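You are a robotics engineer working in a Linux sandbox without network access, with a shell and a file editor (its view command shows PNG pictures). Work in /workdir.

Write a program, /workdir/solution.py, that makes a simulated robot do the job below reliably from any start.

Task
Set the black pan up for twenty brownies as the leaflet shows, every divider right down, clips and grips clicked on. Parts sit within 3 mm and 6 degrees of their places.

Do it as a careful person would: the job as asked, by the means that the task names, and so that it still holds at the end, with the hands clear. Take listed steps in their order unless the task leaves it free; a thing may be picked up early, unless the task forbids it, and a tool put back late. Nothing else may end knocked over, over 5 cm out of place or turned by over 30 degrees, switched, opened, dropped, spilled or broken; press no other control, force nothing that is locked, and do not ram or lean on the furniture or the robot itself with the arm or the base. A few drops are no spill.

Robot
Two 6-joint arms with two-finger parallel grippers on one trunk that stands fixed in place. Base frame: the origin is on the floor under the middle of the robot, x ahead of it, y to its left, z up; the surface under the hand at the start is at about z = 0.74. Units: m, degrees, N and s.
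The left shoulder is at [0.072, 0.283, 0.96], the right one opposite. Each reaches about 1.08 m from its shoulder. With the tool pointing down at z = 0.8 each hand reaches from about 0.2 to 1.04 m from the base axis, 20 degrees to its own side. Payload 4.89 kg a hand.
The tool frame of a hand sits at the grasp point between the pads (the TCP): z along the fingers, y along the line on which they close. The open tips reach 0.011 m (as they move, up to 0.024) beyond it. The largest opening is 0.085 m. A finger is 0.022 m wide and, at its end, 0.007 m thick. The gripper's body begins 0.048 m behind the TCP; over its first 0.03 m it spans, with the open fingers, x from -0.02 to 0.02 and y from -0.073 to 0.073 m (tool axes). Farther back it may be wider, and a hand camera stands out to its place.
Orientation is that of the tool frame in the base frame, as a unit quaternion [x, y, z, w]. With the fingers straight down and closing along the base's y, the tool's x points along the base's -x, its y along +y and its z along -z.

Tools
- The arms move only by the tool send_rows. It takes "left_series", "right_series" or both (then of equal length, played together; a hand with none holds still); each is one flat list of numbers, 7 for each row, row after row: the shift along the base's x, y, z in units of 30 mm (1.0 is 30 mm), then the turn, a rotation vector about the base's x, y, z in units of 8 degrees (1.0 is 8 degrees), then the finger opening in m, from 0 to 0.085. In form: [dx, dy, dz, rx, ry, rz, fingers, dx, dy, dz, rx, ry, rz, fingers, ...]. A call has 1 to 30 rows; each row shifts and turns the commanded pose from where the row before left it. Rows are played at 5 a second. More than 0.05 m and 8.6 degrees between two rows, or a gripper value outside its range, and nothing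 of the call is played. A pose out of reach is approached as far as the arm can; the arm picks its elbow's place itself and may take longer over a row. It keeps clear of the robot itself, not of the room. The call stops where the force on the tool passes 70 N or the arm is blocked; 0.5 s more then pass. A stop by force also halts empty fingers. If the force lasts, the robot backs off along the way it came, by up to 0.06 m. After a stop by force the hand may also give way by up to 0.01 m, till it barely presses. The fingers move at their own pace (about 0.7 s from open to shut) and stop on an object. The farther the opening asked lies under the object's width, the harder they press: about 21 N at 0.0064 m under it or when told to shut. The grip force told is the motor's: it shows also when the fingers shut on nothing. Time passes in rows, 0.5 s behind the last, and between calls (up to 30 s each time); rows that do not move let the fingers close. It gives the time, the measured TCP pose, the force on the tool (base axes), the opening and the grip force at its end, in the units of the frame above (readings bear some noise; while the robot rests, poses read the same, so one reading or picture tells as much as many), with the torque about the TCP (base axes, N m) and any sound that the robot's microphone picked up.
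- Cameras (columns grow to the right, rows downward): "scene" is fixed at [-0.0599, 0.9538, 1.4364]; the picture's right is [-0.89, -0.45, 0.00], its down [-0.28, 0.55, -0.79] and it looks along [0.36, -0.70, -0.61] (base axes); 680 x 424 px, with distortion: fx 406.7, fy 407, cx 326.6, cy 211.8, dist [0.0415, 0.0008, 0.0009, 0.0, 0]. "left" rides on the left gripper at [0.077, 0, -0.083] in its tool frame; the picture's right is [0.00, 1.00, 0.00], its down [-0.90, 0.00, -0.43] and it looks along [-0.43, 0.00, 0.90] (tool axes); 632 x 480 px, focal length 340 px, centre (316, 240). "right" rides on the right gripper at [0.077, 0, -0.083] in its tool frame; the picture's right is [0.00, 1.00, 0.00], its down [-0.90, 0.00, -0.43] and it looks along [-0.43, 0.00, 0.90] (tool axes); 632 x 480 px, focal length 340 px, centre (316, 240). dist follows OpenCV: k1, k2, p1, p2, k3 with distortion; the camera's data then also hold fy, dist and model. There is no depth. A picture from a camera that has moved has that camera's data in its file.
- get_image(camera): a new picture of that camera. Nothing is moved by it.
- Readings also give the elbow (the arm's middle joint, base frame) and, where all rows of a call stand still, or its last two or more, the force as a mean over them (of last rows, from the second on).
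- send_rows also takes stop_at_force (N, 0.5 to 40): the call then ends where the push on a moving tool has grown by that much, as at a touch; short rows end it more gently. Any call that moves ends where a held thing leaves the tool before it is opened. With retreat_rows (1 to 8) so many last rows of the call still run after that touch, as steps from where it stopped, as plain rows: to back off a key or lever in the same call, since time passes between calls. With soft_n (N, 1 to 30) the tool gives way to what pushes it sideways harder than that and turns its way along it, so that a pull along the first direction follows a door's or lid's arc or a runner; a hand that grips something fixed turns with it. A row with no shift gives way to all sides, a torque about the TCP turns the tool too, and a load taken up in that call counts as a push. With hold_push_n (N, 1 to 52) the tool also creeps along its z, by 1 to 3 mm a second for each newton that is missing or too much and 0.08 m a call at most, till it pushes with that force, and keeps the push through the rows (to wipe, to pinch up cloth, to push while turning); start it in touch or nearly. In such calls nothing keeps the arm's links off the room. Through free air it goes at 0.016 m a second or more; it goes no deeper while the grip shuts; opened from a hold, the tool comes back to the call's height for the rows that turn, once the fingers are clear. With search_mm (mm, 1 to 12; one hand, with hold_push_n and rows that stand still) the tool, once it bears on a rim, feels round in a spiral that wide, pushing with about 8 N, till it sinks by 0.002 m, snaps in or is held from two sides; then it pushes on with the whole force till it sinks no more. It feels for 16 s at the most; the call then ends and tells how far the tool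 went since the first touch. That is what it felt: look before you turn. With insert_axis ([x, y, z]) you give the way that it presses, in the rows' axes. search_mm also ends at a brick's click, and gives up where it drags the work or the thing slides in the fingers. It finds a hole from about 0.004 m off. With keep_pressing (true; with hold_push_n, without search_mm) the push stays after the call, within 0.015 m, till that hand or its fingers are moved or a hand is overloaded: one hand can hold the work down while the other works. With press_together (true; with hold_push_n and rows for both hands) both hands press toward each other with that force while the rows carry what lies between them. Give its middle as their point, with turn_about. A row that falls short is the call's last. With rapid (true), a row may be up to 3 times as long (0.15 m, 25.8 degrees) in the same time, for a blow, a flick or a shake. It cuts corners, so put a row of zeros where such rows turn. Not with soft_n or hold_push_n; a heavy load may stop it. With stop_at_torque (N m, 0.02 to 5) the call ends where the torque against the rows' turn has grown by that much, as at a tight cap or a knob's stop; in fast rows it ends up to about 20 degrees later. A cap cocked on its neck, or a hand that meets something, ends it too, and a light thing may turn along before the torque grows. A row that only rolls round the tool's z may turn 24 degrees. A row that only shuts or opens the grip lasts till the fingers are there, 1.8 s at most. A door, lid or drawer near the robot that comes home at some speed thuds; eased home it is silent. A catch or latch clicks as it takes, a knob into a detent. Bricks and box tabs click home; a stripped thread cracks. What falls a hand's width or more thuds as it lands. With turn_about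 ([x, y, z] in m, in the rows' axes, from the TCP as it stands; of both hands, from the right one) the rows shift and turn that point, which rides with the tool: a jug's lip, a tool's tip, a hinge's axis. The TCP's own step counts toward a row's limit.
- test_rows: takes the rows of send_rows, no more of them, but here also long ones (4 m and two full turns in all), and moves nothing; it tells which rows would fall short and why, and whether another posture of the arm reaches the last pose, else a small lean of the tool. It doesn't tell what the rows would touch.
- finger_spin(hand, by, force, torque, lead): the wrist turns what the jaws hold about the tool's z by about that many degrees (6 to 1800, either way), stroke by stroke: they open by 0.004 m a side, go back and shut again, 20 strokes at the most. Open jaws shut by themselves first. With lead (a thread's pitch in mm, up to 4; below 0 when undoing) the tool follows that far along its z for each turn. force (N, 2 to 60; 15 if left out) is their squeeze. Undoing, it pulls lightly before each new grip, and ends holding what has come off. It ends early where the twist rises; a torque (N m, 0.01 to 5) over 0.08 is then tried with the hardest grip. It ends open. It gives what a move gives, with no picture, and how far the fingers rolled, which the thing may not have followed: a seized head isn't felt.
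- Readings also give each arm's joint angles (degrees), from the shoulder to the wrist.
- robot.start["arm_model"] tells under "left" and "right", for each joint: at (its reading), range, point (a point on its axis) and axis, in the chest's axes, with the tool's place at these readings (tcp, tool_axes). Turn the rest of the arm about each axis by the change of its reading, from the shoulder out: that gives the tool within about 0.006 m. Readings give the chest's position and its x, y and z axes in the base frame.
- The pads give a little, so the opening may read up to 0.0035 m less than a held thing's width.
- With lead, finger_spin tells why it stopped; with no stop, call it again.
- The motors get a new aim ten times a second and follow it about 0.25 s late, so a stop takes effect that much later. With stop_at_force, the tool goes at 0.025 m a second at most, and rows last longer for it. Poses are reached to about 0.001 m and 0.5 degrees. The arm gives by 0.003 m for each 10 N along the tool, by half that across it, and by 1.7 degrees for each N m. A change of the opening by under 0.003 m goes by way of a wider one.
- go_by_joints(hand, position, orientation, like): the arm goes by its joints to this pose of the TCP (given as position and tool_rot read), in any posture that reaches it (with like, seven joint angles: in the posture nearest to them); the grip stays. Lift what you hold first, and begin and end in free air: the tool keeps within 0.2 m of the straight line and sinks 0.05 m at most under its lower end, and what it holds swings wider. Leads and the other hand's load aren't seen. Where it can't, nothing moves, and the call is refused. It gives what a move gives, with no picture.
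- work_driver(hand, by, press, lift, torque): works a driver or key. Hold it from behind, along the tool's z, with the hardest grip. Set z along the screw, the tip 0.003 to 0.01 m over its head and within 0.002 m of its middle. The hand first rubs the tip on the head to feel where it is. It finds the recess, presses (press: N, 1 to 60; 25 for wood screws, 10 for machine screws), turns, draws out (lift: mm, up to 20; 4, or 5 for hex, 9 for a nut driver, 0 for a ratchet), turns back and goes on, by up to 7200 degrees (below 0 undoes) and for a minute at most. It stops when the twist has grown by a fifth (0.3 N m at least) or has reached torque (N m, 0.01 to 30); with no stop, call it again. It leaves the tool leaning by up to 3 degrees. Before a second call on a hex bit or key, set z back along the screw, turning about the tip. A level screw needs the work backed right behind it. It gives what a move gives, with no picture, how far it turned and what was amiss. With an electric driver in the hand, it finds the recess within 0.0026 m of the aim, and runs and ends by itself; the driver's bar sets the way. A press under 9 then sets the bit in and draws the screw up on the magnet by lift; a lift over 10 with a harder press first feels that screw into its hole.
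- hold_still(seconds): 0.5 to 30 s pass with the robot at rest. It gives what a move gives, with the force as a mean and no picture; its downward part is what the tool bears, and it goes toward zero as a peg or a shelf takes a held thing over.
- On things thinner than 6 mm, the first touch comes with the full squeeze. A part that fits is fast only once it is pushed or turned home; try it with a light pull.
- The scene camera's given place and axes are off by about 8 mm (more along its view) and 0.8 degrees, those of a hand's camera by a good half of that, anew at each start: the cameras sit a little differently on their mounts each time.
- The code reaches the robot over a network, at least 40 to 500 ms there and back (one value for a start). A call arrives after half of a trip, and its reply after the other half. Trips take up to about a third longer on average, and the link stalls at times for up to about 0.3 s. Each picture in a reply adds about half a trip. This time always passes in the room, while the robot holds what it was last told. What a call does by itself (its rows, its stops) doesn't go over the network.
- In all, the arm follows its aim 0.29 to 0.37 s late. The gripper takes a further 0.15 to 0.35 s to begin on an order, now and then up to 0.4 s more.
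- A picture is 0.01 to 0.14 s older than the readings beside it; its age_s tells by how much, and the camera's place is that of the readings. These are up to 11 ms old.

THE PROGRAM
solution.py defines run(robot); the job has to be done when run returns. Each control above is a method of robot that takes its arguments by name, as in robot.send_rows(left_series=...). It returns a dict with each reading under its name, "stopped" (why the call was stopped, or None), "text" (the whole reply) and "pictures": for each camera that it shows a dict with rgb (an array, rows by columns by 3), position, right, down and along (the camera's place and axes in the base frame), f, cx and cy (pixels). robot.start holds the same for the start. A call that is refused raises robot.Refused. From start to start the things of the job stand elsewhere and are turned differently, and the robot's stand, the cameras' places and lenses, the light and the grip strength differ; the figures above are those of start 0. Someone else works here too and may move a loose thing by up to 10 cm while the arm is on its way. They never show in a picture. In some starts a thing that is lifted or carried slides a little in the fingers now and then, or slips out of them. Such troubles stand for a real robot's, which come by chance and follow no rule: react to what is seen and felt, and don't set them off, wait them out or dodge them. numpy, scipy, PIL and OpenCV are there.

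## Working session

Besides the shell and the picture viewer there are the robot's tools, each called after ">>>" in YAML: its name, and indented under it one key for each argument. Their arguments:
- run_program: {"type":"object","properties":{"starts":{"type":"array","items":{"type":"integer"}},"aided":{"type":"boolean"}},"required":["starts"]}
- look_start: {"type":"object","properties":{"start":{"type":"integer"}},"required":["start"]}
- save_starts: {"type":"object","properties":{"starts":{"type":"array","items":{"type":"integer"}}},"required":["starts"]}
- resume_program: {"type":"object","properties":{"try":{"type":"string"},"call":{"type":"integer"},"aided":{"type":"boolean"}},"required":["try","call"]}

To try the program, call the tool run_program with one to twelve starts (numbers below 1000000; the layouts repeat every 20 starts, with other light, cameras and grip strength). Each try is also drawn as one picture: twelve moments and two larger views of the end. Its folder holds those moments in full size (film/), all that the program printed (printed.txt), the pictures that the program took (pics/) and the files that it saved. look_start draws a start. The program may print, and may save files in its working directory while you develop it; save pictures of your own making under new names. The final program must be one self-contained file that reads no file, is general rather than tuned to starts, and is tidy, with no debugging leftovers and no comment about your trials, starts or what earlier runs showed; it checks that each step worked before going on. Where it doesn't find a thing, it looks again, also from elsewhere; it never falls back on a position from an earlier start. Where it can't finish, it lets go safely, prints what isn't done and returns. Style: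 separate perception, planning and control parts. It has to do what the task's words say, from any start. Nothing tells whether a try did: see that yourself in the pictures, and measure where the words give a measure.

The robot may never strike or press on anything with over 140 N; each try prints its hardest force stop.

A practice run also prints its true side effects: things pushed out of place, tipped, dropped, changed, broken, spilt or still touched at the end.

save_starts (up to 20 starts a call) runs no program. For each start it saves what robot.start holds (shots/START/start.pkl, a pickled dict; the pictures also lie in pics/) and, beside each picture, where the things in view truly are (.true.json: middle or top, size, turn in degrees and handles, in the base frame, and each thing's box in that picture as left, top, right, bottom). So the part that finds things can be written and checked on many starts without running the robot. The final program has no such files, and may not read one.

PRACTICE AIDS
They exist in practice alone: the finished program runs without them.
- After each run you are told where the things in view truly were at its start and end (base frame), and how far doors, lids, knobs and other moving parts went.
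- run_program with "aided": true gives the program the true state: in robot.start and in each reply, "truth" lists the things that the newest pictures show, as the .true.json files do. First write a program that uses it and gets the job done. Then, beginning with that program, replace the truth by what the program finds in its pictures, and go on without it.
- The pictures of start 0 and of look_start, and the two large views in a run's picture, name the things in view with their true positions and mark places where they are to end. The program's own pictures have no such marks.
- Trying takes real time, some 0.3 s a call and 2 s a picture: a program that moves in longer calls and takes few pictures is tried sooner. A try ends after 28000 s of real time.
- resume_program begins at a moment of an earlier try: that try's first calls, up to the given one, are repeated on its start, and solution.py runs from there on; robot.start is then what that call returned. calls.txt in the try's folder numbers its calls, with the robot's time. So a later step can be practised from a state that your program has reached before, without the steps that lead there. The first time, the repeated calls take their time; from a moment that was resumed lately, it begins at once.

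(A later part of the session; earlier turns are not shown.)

```bash
cd /workdir; for d in runs/055_*; do echo "== $d"; grep -A12 WEDGE $d/log.txt | grep "WEDGE\|spot" | cut -c1-200 | sed 's/pics \[.*\] index/ index/'; done; echo; grep -v "   pic \|correct pan\|correct insert\|settle\|correct holder\|find short\|== fill" runs/055_start713/log.txt | awk '$1>900' | cut -c1-180 | sed 's/pics \[.*\] index/ index/' | sed -n 1,75p
```

```text
== runs/055_start712
 808.5 WEDGE short divider [559.8 149.1 799.8]
 834.5   spot short divider True 0.92/654 0.92/659 err [-1.2  0.1 -0. ] yaw -0.4 tilt 0.0/0 7s  index 9 (0.12, True) [559.8 149.1 770. ]
== runs/055_start713
 492.8 WEDGE short divider [515.3 -19.6 816.8]
 509.4   spot short divider True 0.97/588 0.97/587 err [-0.6  0.7 -0. ] yaw 0.2 tilt 0.0/0 6s  index 8 (0.12, True) [515.4 -19.3 770. ]
== runs/055_start714
 920.9 WEDGE short divider [496.  121.4 794.5]
 948.4   spot short divider True 0.95/714 0.94/663 err [ 0.  -0.7  0. ] yaw 0.3 tilt 0.0/0 7s  index 8 (0.12, True) [496.  121.3 770. ]
== runs/055_start715
 768.1 WEDGE short divider [481.6 253.3 793.8]
 794.6   spot short divider True 0.94/737 0.94/737 err [ 1.9 -0.9 -0. ] yaw -0.2 tilt 0.0/0 8s  index 7 (0.12, True) [480.9 253.1 770. ]
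== runs/055_start716
1112.9 WEDGE short divider [487.5 153.2 793.2]
1145.0   spot short divider True 0.97/505 0.95/718 err [-1.5  0.3 -0. ] yaw 0.4 tilt 0.0/0 7s  index 7 (0.12, True) [487.5 153.3 770. ]
== runs/055_start717
 809.5 WEDGE short divider [575.6 149.2 787.3]
 834.8   spot short divider True 0.96/710 0.96/710 err [-0.8 -0.2  0. ] yaw 0.1 tilt 0.0/0 6s  index 6 (0.12, True) [576.2 148.8 770. ]
== runs/055_start718
 523.0 WEDGE short divider [542.9  85.2 793.3]
 548.4   spot short divider True 0.95/737 0.95/737 err [-2.   0.4 -0. ] yaw 0.2 tilt 0.0/0 7s  index 6 (0.12, True) [543.   85.4 770. ]
== runs/055_start719
 642.9 WEDGE short divider [449.8 107.8 800.3]
 670.7   spot short divider True 0.95/704 0.95/704 err [-0.1 -0.6 -0. ] yaw 0.4 tilt 0.0/0 11s  index 7 (0.12, True) [449.9 107.4 770. ]
== runs/055_start720
 635.5 WEDGE short divider [486.8 193.7 792.2]
 663.0   spot short divider True 0.91/664 0.91/687 err [ 1.7 -0.6 -0. ] yaw 0.0 tilt 0.0/0 6s  index 6 (0.12, True) [485.7 193.4 770. ]
== runs/055_start721
 818.8 WEDGE short divider [467.9 198.2 792.2]
 846.1   spot short divider True 0.94/659 0.94/659 err [0.5 0.4 0. ] yaw -0.3 tilt 0.0/0 7s  index 7 (0.12, True) [467.5 198.4 770. ]
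== runs/055_start722
 527.9 WEDGE short divider [461.   81.8 804.4]
 554.0   spot short divider True 0.95/650 0.95/717 err [ 0.1 -0.1  1.1] yaw 0.3 tilt 179.7/0 7s  index 9 (0.12, True) [461.1  80.9 771.1]
== runs/055_start729
 492.2 WEDGE short divider [434.9  68.  793.8]
 515.4   spot short divider True 0.92/577 0.91/639 err [-0.9  1.1 -0. ] yaw 0.4 tilt 0.0/0 7s  index 8 (0.12, True) [435.1  68.1 770. ]

 904.5     feel 5 False [-0.2 -0.1  0.4 -0.1  0.4 -0.3] [-0.1, -0.7, 0.6] [0.02, 0.02, 0.01]
 906.0   held True 0.0018 17.9 [ 0.2  0.  -0.4  0.  -0.4  0. ] [0.6, -0.2, -0.3]
 906.0   confirm holder 1.00/60 err [-0.1  0.1 -0. ] yaw -0.6 tilt 0.0/0
 908.3     feel 15 False [-0.3 -0.5  0.6  0.1 -0.1  0. ] [0.6, -0.5, -0.6] [0.04, 0.0, -0.05]
 911.7 DROP short divider share 0.15 [ 438.4 -223.   877.8]
 911.7 SETBACK in fill injected drop
 936.4   spot short divider True 1.00/1122 1.00/1122 err [0.  0.4 0.8] yaw 0.2 tilt 91.8/90 8s  index 7 (0.12, True) [ 383.  -242.6  741.8]
 949.5   choices 24 0 0.1s
 949.5  pick right short divider [ 383.  -242.6  741.8] roll 270 at [-84.7  23.7  20. ] open 58 att [ 30.    0.2 -29.6 -63.6]
 959.0     feel 5 False [ 0.2 -0.1  0.3  0.2  0.1 -0. ] [0.0, 0.0, -0.2] [0.02, 0.01, 0.0]
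 961.2     feel 3 True [-0.2  0.5 -4.9 -0.  -0.4 -0.1] [0.1, -0.3, 0.0] [-0.01, 0.01, 0.05]
 962.6   held False 0.0342 1.1 None [1.0, -0.9, 9.3]
 962.6   lose short divider 1.00/199 err [0.  0.4 0.8] yaw 0.2 tilt 91.8/90
 962.6 SETBACK in lose the short divider is not where it was
 985.5   spot short divider True 1.00/1071 1.00/1071 err [0.  0.2 0.8] yaw 0.2 tilt 91.9/90 8s  index 7 (0.12, True) [ 383.  -242.8  741.8]
1003.5   choices 4 0 0.0s
1003.5  pick right short divider [ 383.  -242.8  741.8] roll 270 at [-84.7  23.7  20. ] open 58 att [ 30.2   0.2 -29.8 -63.5]
1011.5     feel 5 False [ 0.2 -0.2 -1.   0.3 -0.3  0.2] [0.8, 0.7, 0.4] [0.02, -0.01, 0.0]
1014.0     feel 3 True [ 0.4 -0.1 -4.3  0.1  0.3 -0.1] [-0.3, -0.3, 0.4] [0.0, -0.03, -0.01]
1015.4   held False 0.0335 1.3 None [-0.4, 0.4, 8.5]
1015.4   lose short divider 1.00/200 err [ 2.  -0.8  0.8] yaw 2.2 tilt 91.9/90
1015.4 SETBACK in lose the short divider is not where it was
1038.5   spot short divider True 1.00/871 1.00/874 err [-0.6  0.1  0.7] yaw 0.4 tilt 91.4/90 8s  index 7 (0.12, True) [ 380.4 -241.9  741.7]
1051.4   choices 4 0 0.0s
1051.4  pick right short divider [ 380.4 -241.9  741.7] roll 270 at [-84.7  23.7  20. ] open 58 att [ 29.9  -1.1 -30.5 -64.5]
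1061.1     feel 5 False [ 0.6 -0.2 -0.1 -0.1  0.   0.1] [-0.5, 0.5, -0.7] [0.03, 0.04, -0.02]
1063.7     feel 3 True [-0.7 -0.3 -3.2 -0.1  0.1  0.1] [-0.4, -0.5, 0.8] [0.03, 0.02, -0.03]
1065.0   held False 0.0339 1.1 None [0.7, -0.6, 8.2]
1065.0   lose short divider 1.00/201 err [ 5.4 -1.9  0.7] yaw 1.4 tilt 91.4/90
1065.0 SETBACK in lose the short divider is not where it was
1088.2   spot short divider True 1.00/801 1.00/801 err [-0.3  0.1  0.6] yaw -0.3 tilt 90.9/90 7s  index 7 (0.12, True) [ 374.7 -239.9  741.6]
1105.2   choices 4 0 0.0s
1105.2  pick right short divider [ 374.7 -239.9  741.6] roll 270 at [-84.7  23.7  20. ] open 58 att [ 29.9  -2.5 -31.7 -64.9]
1113.9     feel 5 False [ 0.7 -0.8 -0.1 -0.1  0.  -0. ] [-0.4, -0.3, -0.2] [-0.02, 0.03, 0.01]
1116.6     feel 3 True [-0.2  0.3 -2.7 -0.3  0.1  0. ] [0.3, 0.3, 0.8] [-0.01, 0.02, -0.04]
1118.2   held False 0.0344 2.1 None [-1.0, -1.4, 10.2]
1118.2   lose short divider 1.00/200 err [ 5.7 -1.9  0.6] yaw 0.7 tilt 90.9/90
1118.2 SETBACK in lose the short divider is not where it was
1138.4   spot short divider True 1.00/693 1.00/694 err [0.1 0.2 0.5] yaw 0.1 tilt 90.8/90 6s  index 7 (0.12, True) [ 369.1 -237.8  741.5]
1149.2   choices 4 0 0.0s
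1149.2     no reach left [ 450.9   10.7 1021.5] [-23.4  25.7 -19.4 -55.2]
1149.2  pick right short divider [ 369.1 -237.8  741.5] roll 270 at [-84.7  23.7  20. ] open 58 att [ 29.8  -2.9 -32.  114.9]
1157.6     feel 5 False [-0.1 -0.8  0.1 -0.1  0.1 -0.1] [-0.2, 0.3, -0.2] [0.02, -0.02, -0.02]
1160.4     feel 3 True [-0.9  0.  -2.4 -0.1 -0.  -0.1] [0.3, -0.1, 0.3] [-0.02, -0.03, -0.01]
1162.0   held False 0.034 1.7 None [0.3, -1.6, 8.5]
1162.0   lose short divider 1.00/198 err [ 5.1 -1.8  0.5] yaw 1.1 tilt 90.8/90
1162.0 SETBACK in lose the short divider is not where it was
1189.9   spot short divider True 1.00/782 1.00/782 err [-0.7  0.1  0.8] yaw -0.4 tilt 91.8/90 7s  index 7 (0.12, True) [ 363.3 -235.9  741.8]
1206.3   choices 4 0 0.0s
1206.3  pick right short divider [ 363.3 -235.9  741.8] roll 270 at [-84.7  23.7  20. ] open 58 att [ 29.8  -2.8 -32.6 -66.4]
1215.8     feel 5 False [-0.8  0.9  0.  -0.1  0.2  0.2] [0.0, 0.4, -0.4] [-0.02, 0.02, -0.02]
1218.6     feel 3 True [-0.2  0.2 -1.8 -0.3  0.2  0.3] [0.1, 0.2, -0.3] [0.03, 0.03, -0.01]
1220.3   held False 0.0338 2.0 None [-0.1, -1.1, 9.6]
1220.3   lose short divider 1.00/200 err [ 6.3 -2.9  0.8] yaw 0.6 tilt 91.8/90
1220.3 SETBACK in lose the short divider is not where it was
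1243.1   spot short divider True 1.00/933 1.00/936 err [ 0.1 -0.4  0.7] yaw 0.4 tilt 91.7/90 7s  index 7 (0.12, True) [ 357.1 -233.4  741.7]
1256.3   choices 0 0 0.0s
1256.3  nudge short divider [ 357.1 -233.4  741.7] tilt 92
1261.5   NUDGE drag right [ 357.1 -233.4  767.3] [ 0.  -0.   9.7 -9.7] [ -5.3 -34.6   0. ]
1264.0     feel 3 False [ 0.4  0.5 -0.4 -0.   0.  -0.3] [-0.1, 0.0, 0.6] [-0.02, 0.04, 0.01]
1266.3     feel 4 True [ 0.1  0.6 -6.7 -0.   0.  -0.2] [0.0, 0.2, 0.2] [-0.03, 0.01, 0.03]
1273.0   lose short divider 1.00/201 err [ -4.2 -16.    0.7] yaw 0.4 tilt 91.7/90
1273.0 SETBACK in lose the short divider is not where it was
1295.0   spot short divider True 1.00/829 1.00/839 err [0.3 0.4 0.5] yaw -0.2 tilt 90.9/90 8s  index 7 (0.12, True) [ 356.3 -251.6  741.5]
1311.2   choices 8 0 0.0s
1311.2  pick right short divider [ 356.3 -251.6  741.5] roll 270 at [-62.5  23.7  20. ] open 58 att [ -29.6    5.7   15.7 -114.6]
1322.5     feel 5 False [ 0.1 -0.1  0.6 -0.  -0.5 -0.1] [-0.1, -0.2, 0.6] [0.0, 0.02, 0.01]
1325.3     feel 3 False [-1.4 -0.4 -0.4 -0.3  0.2 -0. ] [-0.3, 0.1, 0.5] [0.02, 0.04, 0.0]
1327.3   held True 0.04 13.9 [ 1.4  0.  -3.1 -0.  -0.2  0. ] [0.9, -1.2, 5.6]
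1329.2     feel 15 False [ 0.6 -0.9  2.2  0.4  0.  -0.3] [0.2, -1.0, 0.0] [-0.05, 0.01, 0.0]
1329.2  hand_over [ 27.8  -7.3  18.3 -56. ] [-46.3   8.  -12.2  26.3] at [12.  -0.  43.3]
1347.1     feel 5 False [-0.5 -0.1 -0.2 -0.1  0.2 -0.1] [0.2, 0.5, -0.2] [-0.01, 0.01, -0.01]
1348.5   held True 0.002 18.1 [ 0.5  0.   0.2  0.  -0.2  0. ] [-1.1, 1.8, 0.0]
1372.4   inspect 1.00/260 [-1.   0.  -0.4 -0.  -0.4 -0. ] err [-0.4  0.1  0.7] yaw 0.1 tilt 0.8/1
1372.4   top is up True
```

```bash
cd /workdir; ls; ls dev | head -100; wc -l src/*.py; cat dev/mk.sh
```

```text
dev
pics
runs
shots
solution.py
src
start0
P.pkl
P1.pkl
P2.pkl
P3.pkl
an.py
bench_way.py
brass.pkl
cal.pkl
chk.py
cmp.py
crop.py
cur.py
debug.py
e1.py
e10.py
e2.py
e3.py
e4.py
e5.py
e6.py
e7.py
e8.py
e9.py
ed.py
g1.py
g2.py
g3.py
g4.py
geo.py
keep.py
lay.py
lib0.py
lib1.py
lv.py
m0.png
m12.png
m18.png
m6.png
mk.sh
mkx.py
mont.py
mont2.py
off.py
p0.py
r1.py
r2.py
r3.py
r4.py
reg.py
rp.py
s.sh
slides.py
sol_035.py
sol_043.py
sol_045.py
sol_final_backup.py
src_034
src_045
src_v1
t1.py
t10.py
t11.py
t12.py
t2.py
t20.py
t21.py
t22.py
t23.py
t24.py
t25.py
t3.py
t30.py
t30.txt
t31.py
t32.py
t32.txt
t33.py
t34.py
t35.py
t36.py
t36.txt
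t37.py
t37.txt
t4.py
t5.py
t6.py
t7.py
t8.py
t9.py
tol.py
tol2.py
u1.py
u2.py
v.png
v1.png
v2.png
w509.pkl
way.pkl
x_509.py
x_drag.py
  325 src/a_geometry.py
  496 src/b_perception.py
  375 src/c_planning.py
  193 src/d_control.py
  492 src/e_job.py
 1881 total
#!/bin/bash
# mk.sh [debug [experiment.py]]
cd /workdir; cat src/*.py > solution.py
[ -n "$1" ] && cat dev/debug.py >> solution.py
[ -n "$2" ] && cat $2 >> solution.py
python3 -c "import ast;ast.parse(open('solution.py').read())" && wc -l solution.py
```

```bash
cd /workdir; cat src/e_job.py
```

```text
# ======================================================================================
# The job
# ======================================================================================

ATTEMPTS, MOST_INSPECTIONS = 12, 3
TRIES = np.array([(0, 0), (0, 1.3), (0, -1.3), (1.5, 0), (-1.5, 0), (0, 2.6), (0, -2.6)]) * MM
HOVER = 14 * MM
END_PLAY, GRASP_PLAY = 1 * MM, 2 * MM


class Lookout:
    """Takes the pictures and keeps the world's poses up to date."""

    def __init__(self, world, arms, seats):
        self.world, self.arms, self.seats = world, arms, seats

    def free_arm(self, place):
        """An arm with nothing in its hand, on the place's side if possible, with the other one parked."""
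        arm = min(self.arms.values(), key=lambda arm: (arm.load is not None, SIDE[arm.hand] * (0.05 - place[1])))
        return arm.alone()

    def aim(self, arm, target, yaws, slant, reach):
        """Turns the camera on the target along the first heading that the arm can take; tells whether it could."""
        arm.asked = arm.asked if arm.load else WIDE_OPEN
        for extra, yaw in itertools.product((0, 0.07), yaws):
            tool = viewpoint(target, yaw, slant, reach + extra)
            if np.isfinite(strain(arm.hand, tool)) and self.world.clearance(gripper_boxes(WIDE_OPEN), tool) > 0.03:
                way = arm.way_to(tool)
                if way:
                    arm.follow(way, still=2)
                    return True
        return False

    def look_round(self, arm, target, directions):
        """Views of the target from those of the (heading, slant, distance) that the arm can take."""
        return [arm.look() for yaw, slant, reach in directions if self.aim(arm, target, [yaw], slant, reach)]

    def overview(self, spots):
        views = []
        for hand, x, y, yaw in spots:
            arm = self.arms[hand].other if self.arms[hand].load else self.arms[hand]
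            views += self.look_round(arm.alone(), np.array([x, y, TABLE_Z]), [(yaw, 0, 0.48)])
        return views

    def correct(self, views, thing):
        """Corrects the pose of a thing that stands on the table or in its base; tells whether it shows there."""
        play = IN_ITS_BASE if thing.on else STANDING
        result = best_fit(views, thing.shape, thing.pose, play, self.world.others(thing))
        if result.holds():
            self.world.put(thing, result.pose)
        return result.holds()

    def refit(self, views, thing):
        if not self.correct(views, thing):
            self.lose(thing)

    def confirm(self, views, thing):
        """Makes sure that whatever the views show of a thing is where it should be."""
        result = fit(views, thing.shape, thing.pose, BARELY, self.world.others(thing), reaches=(4, 3, 2))
        if result.count >= 25 and result.support < 0.25:
            self.lose(thing)

    def lose(self, thing):
        thing.lost, thing.on = True, None
        raise Setback(f'the {thing.shape.name} is not where it was')

    def spot(self, views, thing, centre, radius, fallen=False):
        """Searches the views for a thing that stands on the table, or has fallen; tells whether it shows."""
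        if fallen:
            seats = [seat.pose for seat in self.seats if seat.shape is thing.shape and seat.base.known]
            frame = any_pose(views, self.world, thing, centre, radius, seats)
        else:
            frame = standing_pose(views, self.world, thing, centre, radius)
        if frame is not None:
            self.world.put(thing, frame if thing.pose is None else nearest_turn(frame, thing.pose))
        return frame is not None

    def find_near(self, thing, turn):
        """Looks for a thing from all round its last place; `turn` varies the viewpoints."""
        place, fallen = np.r_[thing.middle[:2], TABLE_Z + 0.025], thing.shape not in (PAN, HOLDER)
        views = self.look_round(self.free_arm(place), place, turned(ALL_ROUND, turn))
        for base in (self.world.pan, self.world.holder):
            if base.known and np.linalg.norm(base.middle - place) < 0.22:
                self.correct(views, base)
        return any(self.spot(views, thing, place, radius, fallen) for radius in (0.12, 0.22))

    def find(self, thing):
        """Looks for a lost thing, first round its last place and then all over the table."""
        thing.searches += 1
        turn = wrap(23 * (thing.searches - 1), 60)
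        if thing.pose is not None and self.find_near(thing, turn):
            return
        views = []
        for spots in OVERVIEWS:
            views += self.overview(spots)
            if self.spot(views, thing, TABLE_MIDDLE, TABLE_RADIUS, thing.shape not in (PAN, HOLDER)):
                thing.lost = True
                if self.find_near(thing, turn + 15):
                    return
        raise Setback(f'the {thing.shape.name} is nowhere to be seen')

    def calibrate(self):
        """Finds the pan and fits both cameras' mounts to views of it from all sides. Gives all the views."""
        overviews = []
        for spots in OVERVIEWS:
            overviews += self.overview(spots)
            for _, rough in search(overviews, PAN, standing_poses(overviews, PAN, TABLE_MIDDLE, 0.3), number=3)[:1]:
                middle = apply(rough.pose, PAN.middle)
                directions = turned(CALIBRATION_VIEWS, across(rough.pose))
                views = [view for hand in ('right', 'left')
                         for view in self.look_round(self.arms[hand].alone(), middle, directions)]
                result = fit(views + overviews, PAN, rough.pose, reaches=FROM_AFAR, calibrate=True)
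                if result.holds(0.85):
                    self.world.put(self.world.pan, result.pose)
                    return overviews, views
                for arm in self.arms.values():
                    arm.camera.mount = np.eye(4)
        raise Setback('the pan is nowhere to be seen')

    def survey(self):
        """Finds everything that the job needs, and the leaflet that it has to keep clear of."""
        world = self.world
        overviews, close_views = self.calibrate()
        frame = leaflet_pose(overviews[1:2] + close_views[1::2])
        if frame is not None:
            world.put(world.leaflet, frame)
        for thing in world.things:
            if thing.lost and thing.shape in (HOLDER, INSERT, *BLOCKS):
                if not self.spot(overviews, thing, TABLE_MIDDLE, TABLE_RADIUS):
                    self.find(thing)
        self.read_holder()
        world.note_worktop()

    def read_holder(self):
        """Notes which slots hold the brass dividers and which the steel ones."""
        world, holder = self.world, self.world.holder
        views = self.look_round(self.free_arm(holder.middle), holder.middle, turned(HOLDER_VIEWS, across(holder.pose)))
        self.refit(views, holder)
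        slots = sorted((holder.pose @ slot for slot in holder_slots()), key=lambda slot: brassiness(views, slot))
        for divider, slot in zip([thing for thing in world.things if thing.shape in DIVIDERS], slots):
            world.put(divider, slot)
            divider.on = holder
        self.refit(views, holder)

    def review_pan(self, arm):
        """Measures the pan and the insert in it from above, and gives the views."""
        pan, insert = self.world.pan, self.world.insert
        if not self.aim(arm, pan.middle, [across(pan.pose) + turn for turn in (0, 90, -90)], 5, 0.3):
            raise Setback('the pan cannot be seen from above')
        views = [arm.look()]
        self.refit(views, pan)
        if insert.on is pan:
            self.correct(views, insert)
        return views

    def inspect(self, arm):
        """Shows a held divider to the other hand's camera, to learn how it sits; tells whether its top is up."""
        load = arm.load
        shown = [pose(*MEETING_PLACE, yaw) @ pose(*-load.part.shape.middle) for yaw in (0, 180)]
        shown = min(shown, key=lambda frame: strain(arm.hand, load.tool_at(frame)))
        arm.alone().travel(load.tool_at(shown), still=2)
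        views = self.look_round(arm.other, load.part.middle, turned(INSPECTION_VIEWS, 90 * SIDE[arm.hand]))
        arm.alone()
        self.correct_load(views, arm)
        return not upside_down(views, load.part.shape, load.part.pose)

    def correct_load(self, views, arm):
        """Learns from the other hand's views how a part sits in the fingers."""
        arm.check_load()
        load = arm.load
        play = IN_THE_FINGERS[[0, 2, 1, 3, 5, 4]] if load.grasp.roll % 180 else IN_THE_FINGERS
        result = best_fit(views, load.part.shape, load.part.pose, play, self.world.others(load.part))
        if result.holds(0.5):
            load.pose = load.grasp.squared(inverse(arm.pose) @ result.pose)
            self.world.put(load.part, arm.pose @ load.pose)


class Job:
    def __init__(self, robot):
        self.world, readings = World(), dict(robot.start)
        left, right = (Arm(robot, hand, readings, self.world) for hand in HANDS)
        left.other, right.other = right, left
        self.arms = {'left': left, 'right': right}
        self.seats = leaflet_steps(self.world)
        self.lookout = Lookout(self.world, self.arms, self.seats)

    @property
    def loaded_arm(self):
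        return next((arm for arm in self.arms.values() if arm.load), None)

    # Taking ----------------------------------------------------------------------------

    def choose(self, seat):
        """The free part for a seat: one that has strayed goes first, else the nearest."""
        taken = [other.part for other in self.seats]
        free = [thing for thing in self.world.things if thing.shape is seat.shape and thing not in taken]
        return min(free, key=lambda thing: (thing.on is not None, distance(thing.pose, seat.pose)))

    def way_in(self, arm, load, seat, *via):
        """The way round in which the arm can bring its load into the seat; None if it cannot."""
        slack = GRASP_PLAY if load is arm.load else 0
        for _, turn in seat_choices(self.world, arm.hand, load, via[-1] if via else arm.pose, seat, slack):
            there = load.tool_at(seat.pose @ turn)
            if arm.alone().reaches(*via, raised(there, 0.1), there):
                return turn
        return None

    def fetch(self, part, seat=None):
        """Gets a part into a hand with a grasp that is fit for work, and for the seat if one is given."""
        self.level(part)
        choices = pick_choices(self.world, part)

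        def way_there(grasp):
            tool = part.pose @ grasp.frame
            return raised(tool, 0.08), tool, raised(tool, 0.08)

        for _, hand, grasp in [choice for choice in choices if choice[2].fit_for_work][:30]:
            arm, load, way = self.arms[hand], Load(part, grasp, inverse(grasp.frame)), way_there(grasp)
            if arm.alone().reaches(*way) if seat is None else self.way_in(arm, load, seat, *way) is not None:
                self.pick(arm, part, grasp)
                return arm
        relays = [(cost + more, self.arms[hand], grasp, frame, second) for cost, hand, grasp in choices[:60]
                  for more, frame, second in handover_choices(hand, self.arms[hand].other.hand, part.shape, grasp)[:2]]
        for _, arm, grasp, frame, second in cheapest_first(relays)[:30]:
            if arm.alone().reaches(*way_there(grasp), frame @ grasp.frame) and arm.other.reaches(frame @ second.frame):
                self.pick(arm, part, grasp)
                self.hand_over(arm, frame, second)
                return arm.other
        self.nudge(part)
        self.lookout.lose(part)

    def level(self, part):
        """Presses a divider that is wedged askew in a seat level, since a pull would lift the others out with it."""
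        for seat in self.seats:
            if part.shape in DIVIDERS and seat.shape is part.shape and not part.levelled:
                spot = seat.high_spot(part)
                if spot is not None:
                    part.levelled = True
                    self.press_down(self.lookout.free_arm(part.middle), seat, spot)
                    self.lookout.lose(part)

    def nudge(self, part):
        """Pushes or drags a part that is hemmed in into the open."""
        for pushing, turn, hand, tool, shift in itertools.islice(nudge_choices(self.world, part), 60):
            arm, before = self.arms[hand], tool @ pose(z=-APPROACH)
            if arm.alone().reaches(raised(before, 0.08), tool, pose(*shift) @ tool):
                part.nudges.append((part.pose, pushing, turn))
                arm.asked = 0
                arm.travel(before)
                (arm.push if pushing else arm.drag)(tool, shift)
                arm.withdraw(0)
                self.world.put(part, pose(*shift) @ part.pose)
                return

    def pick(self, arm, part, grasp):
        lookout, witness = self.lookout, part.on or part
        at_rest = witness.shape not in DIVIDERS and standing(witness.pose)
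        yaw, reach = heading(part.pose @ grasp.frame @ FINGERS_DOWN), 0.19 if witness.shape in BLOCKS else 0.33
        if at_rest and lookout.aim(arm, witness.middle, [yaw, 0, yaw + 180], 10, reach):
            lookout.refit([arm.look()], witness)
        try:
            load = arm.grasp(part, grasp)
            if load is None:
                lookout.lose(part)
            if at_rest:
                lookout.confirm([arm.look()], witness)
        except Setback:
            part.failed_grasps.append(grasp)
            arm.withdraw(grasp.opening)
            raise
        load.sure, part.on, arm.load = at_rest, None, load
        arm.feel(raised(arm.pose, 0.02), 15)

    def hand_over(self, giver, frame, grasp):
        """Holds the part out at a pose, where the other hand takes it with the grasp."""
        taker, part = giver.other, giver.load.part
        giver.travel(giver.load.tool_at(frame))
        taker.asked = grasp.opening
        taker.travel(part.pose @ grasp.frame @ pose(z=-0.12), still=2)
        if part.shape in BLOCKS:
            self.lookout.correct_load([taker.look()], giver)
        load = taker.grasp(part, grasp)
        if load is None:
            taker.withdraw(grasp.opening, 0.12)
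            giver.check_load()
            raise Setback(f'the {part.shape.name} could not be handed over')
        opening, giver.load, taker.load = giver.load.grasp.opening, None, load
        giver.withdraw(opening, 0.12)

    def put_down(self, arm):
        """Sets whatever the arm holds on a free place on the table."""
        load = arm.load
        for _, frame in itertools.islice(rest_choices(self.world, arm.hand, load, arm.pose), 30):
            tool = load.tool_at(frame)
            if arm.alone().reaches(raised(tool, 0.1), tool):
                arm.travel(raised(tool, 2 * HOVER))
                arm.feel(raised(tool, -8 * MM), 4 if load.part.shape is INSERT else 3, stride=2 * MM)
                arm.let_go().lost = True
                return
        raise Setback(f'there is no place to put the {load.part.shape.name} down')

    # Seating ---------------------------------------------------------------------------

    def height_left(self, arm, home):
        return (inverse(home) @ arm.pose @ arm.load.pose)[2, 3]

    def gauge(self, arm, seat, home):
        """Learns how far the insert has slid in the fingers by touching the pan's rim with the held end."""
        load = arm.load
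        over_rim = home @ pose(np.sign(load.grasp.frame[0, 3]) * 6 * MM, 0, seat.lip)
        arm.settle(load.tool_at(raised(over_rim, 2 * HOVER)))
        if arm.feel(load.tool_at(raised(over_rim, -HOVER)), 4, stride=2 * MM):
            load.pose = load.pose @ pose(z=seat.lip - self.height_left(arm, home))

    def lean_in(self, arm, seat, home):
        """Dips one end in, the insert's by a corner, feels for the wall at that end, levels the part and lowers it."""
        load, shape = arm.load, seat.shape
        end = -1 if load.grasp.frame[0, 3] > 0 else 1
        roll, aside = (3, 2.5 * MM) if shape is INSERT else (0, 0)
        dipped, short = seat.lip - 5 * MM, (2 if load.sure else 3.5) * MM

        def tool(offset, pitch=5, roll=0):
            return load.tool_at(tipped(home, shape, end, offset, pitch, roll))

        if shape is INSERT:
            self.gauge(arm, seat, home)
        arm.settle(tool((-short, -aside, seat.lip + HOVER), roll=roll))
        if arm.feel(tool((-short, -aside, dipped), roll=roll), 2, stride=2 * MM):
            return False
        if aside:
            arm.feel(tool((-short, 0.8 * aside, dipped), roll=roll), 3, stride=1.5 * MM)
            if arm.feel(tool((-short, 0.8 * aside, dipped)), 2, stride=2 * MM):
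                return False
        arm.feel(tool((6 * MM, 0, dipped)), 2.2, stride=0.6 * MM)
        corner = apply(inverse(home) @ arm.pose @ load.pose, [end * shape.high[0], 0, 0])
        shift = end * corner[0] - shape.high[0] + 0.2 * MM
        if arm.feel(tool((shift, 0, dipped), pitch=0), 3, stride=2 * MM):
            return False
        bottom = tool((shift, 0, -4 * MM), pitch=0)
        arm.feel(bottom, 4, give=2)
        rubbing = shape is INSERT and 6 * MM < self.height_left(arm, home) < seat.lip - 12 * MM
        if rubbing:
            arm.feel(bottom, 8, give=2)
        return self.height_left(arm, home) < 13 * MM

    def centre_insert(self, arm, home):
        """Draws the insert off the pan's wall to the middle, by means of a long divider that is held in its slots."""
        insert = self.world.insert.pose
        centred = nearest_turn(self.seats[0].pose, insert) @ inverse(insert) @ home
        centred = raised(centred, self.height_left(arm, home) + 0.5 * MM)
        side = np.sign((inverse(centred) @ arm.load.part.pose)[0, 3])
        for along in (-side * END_PLAY, 0):
            arm.feel(arm.load.tool_at(centred @ pose(along)), 5, stride=MM)

    def slot_in(self, arm, seat, home):
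        """Lowers a short divider till the fingers stand on the long ones; it drops the rest when let go."""
        arm.settle(arm.load.tool_at(raised(home, seat.lip + HOVER)))
        arm.feel(arm.load.tool_at(raised(home, 14 * MM)), 4, give=2)
        return self.height_left(arm, home) < 28 * MM

    def click_on(self, arm, seat, home):
        """Presses a clip or a grip on till it snaps; where no snap is heard, a light pull tells."""
        arm.settle(arm.load.tool_at(raised(home, seat.lip + HOVER)))
        arm.sounds = ''
        arm.feel(arm.load.tool_at(raised(home, -8 * MM)), 9, stride=2 * MM, give=2)
        if 'snap' in arm.sounds:
            return True
        arm.feel(raised(arm.pose, 2 * MM), 15)
        return arm.feel(raised(arm.pose, 8 * MM), 4, stride=MM)

    def press_down(self, arm, seat, spot=(0, 0, 0)):
        """Presses on a part, over a spot of its underside, with the shut fingers; tells whether it is right down."""
        tool = nearest_turn(seat.pose @ pose(spot[0], 0, seat.shape.size[2] + tip_reach(0)) @ FINGERS_DOWN, arm.pose)
        if not np.isfinite(strain(arm.hand, tool)):
            tool = tool @ HALF_TURN
        aside = np.linalg.norm((arm.pose - tool)[:2, 3])
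        if aside > 4 * MM or distance(arm.pose, tool) > 2 * APPROACH or angle(arm.pose, tool) > 5:
            arm.travel(raised(tool, APPROACH / 2 + spot[2]))
        arm.grip(0)
        arm.feel(raised(tool, -4 * MM), 6 if seat.shape in DIVIDERS else 9, give=2)
        height = arm.pose[2, 3] - tool[2, 3]
        arm.move(raised(arm.pose, APPROACH))
        return abs(height) < 2.2 * MM

    def place(self, arm, seat):
        load, turn = arm.load, self.way_in(arm, arm.load, seat)
        if turn is None:
            self.put_down(arm)
            raise Setback(f'the {seat.shape.name} cannot be put in as it is held')
        home = seat.pose @ turn
        method = {INSERT: self.lean_in, LONG: self.lean_in, SHORT: self.slot_in}.get(seat.shape, self.click_on)
        arm.travel(load.tool_at(raised(home, seat.lip + 2 * HOVER)), still=2)
        self.lookout.confirm([arm.look()], self.world.pan)
        for offset in TRIES:
            if arm.load_askew:
                break
            if method(arm, seat, home @ pose(*offset)):
                if seat.shape is LONG:
                    self.centre_insert(arm, home @ pose(*offset))
                self.world.put(arm.let_go(), home)
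                return
            arm.feel(raised(arm.pose, max(0, seat.lip + HOVER - self.height_left(arm, home))), 8)
        if arm.load_askew:
            arm.set_down()
        else:
            arm.feel(raised(arm.pose, 0.05), 8)
        raise Setback(f'the {seat.shape.name} does not go in')

    def fill(self, seat):
        """Brings a part into its seat and makes sure of it."""
        arm = self.loaded_arm
        part = arm.load.part if arm else self.choose(seat)
        fell_in = arm is None and seat.holds(part)
        if fell_in:
            arm = self.lookout.free_arm(part.middle)
        else:
            arm = arm or self.fetch(part, seat if part.shape in DIVIDERS or standing(part.pose) else None)
            if not arm.load.sure:
                self.remeasure(arm)
            self.place(arm, seat)
        if (part.shape in DIVIDERS or fell_in and part.shape in BLOCKS) and not self.press_down(arm, seat):
            self.lookout.lose(part)
        part.on = seat.base
        views = self.lookout.review_pan(arm)
        self.lookout.confirm(views, part)
        seat.part = part

    # Recovering ------------------------------------------------------------------------

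    def remeasure(self, arm):
        """Learns how a part sits in the hand: a well held divider is inspected, anything else is taken afresh."""
        load = arm.load
        load.inspections += 1
        well_held = load.part.shape in DIVIDERS and load.grasp.fit_for_work and load.inspections <= MOST_INSPECTIONS
        if not (well_held and self.lookout.inspect(arm)):
            self.put_down(arm)
            raise Setback(f'the {load.part.shape.name} has to be taken afresh')

    def recover(self):
        """After a setback: finds what is lost and measures the pan again."""
        for thing in self.world.things:
            if thing.lost and thing is not self.world.leaflet:
                self.lookout.find(thing)
        if self.loaded_arm:
            self.loaded_arm.load.sure = False
        self.lookout.review_pan(self.lookout.free_arm(self.world.pan.middle))

    def attempt(self, step, *arguments, recover=None):
        """Runs a step till it works, or gives up; tells which."""
        for count in range(ATTEMPTS):
            try:
                if count and recover:
                    recover()
                step(*arguments)
                return True
            except Setback as setback:
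                print('Setback:', setback)
        return False

    def check_all(self):
        """Looks at the finished pan; a part that doesn't show in its seat is seen to again."""
        views = self.lookout.review_pan(self.lookout.free_arm(self.world.pan.middle))
        for seat in self.seats:
            try:
                if seat.part is None:
                    self.fill(seat)
                else:
                    self.lookout.confirm(views, seat.part)
            except Setback:
                seat.part = None
                raise

    def leave(self):
        """Frees the hands and takes them clear of the work."""
        if self.loaded_arm:
            self.put_down(self.loaded_arm)
        for arm in self.arms.values():
            arm.park()

    def run(self):
        done = (self.attempt(self.lookout.survey)
                and all(self.attempt(self.fill, seat, recover=self.recover) for seat in self.seats)
                and self.attempt(self.check_all, recover=self.recover))
        self.attempt(self.leave)
        missing = [seat.shape.name for seat in self.seats if seat.part is None]
        print('The pan is set up.' if done else 'Not done: ' + (', '.join(missing) or 'the last check'))


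def run(robot):
    Job(robot).run()
```

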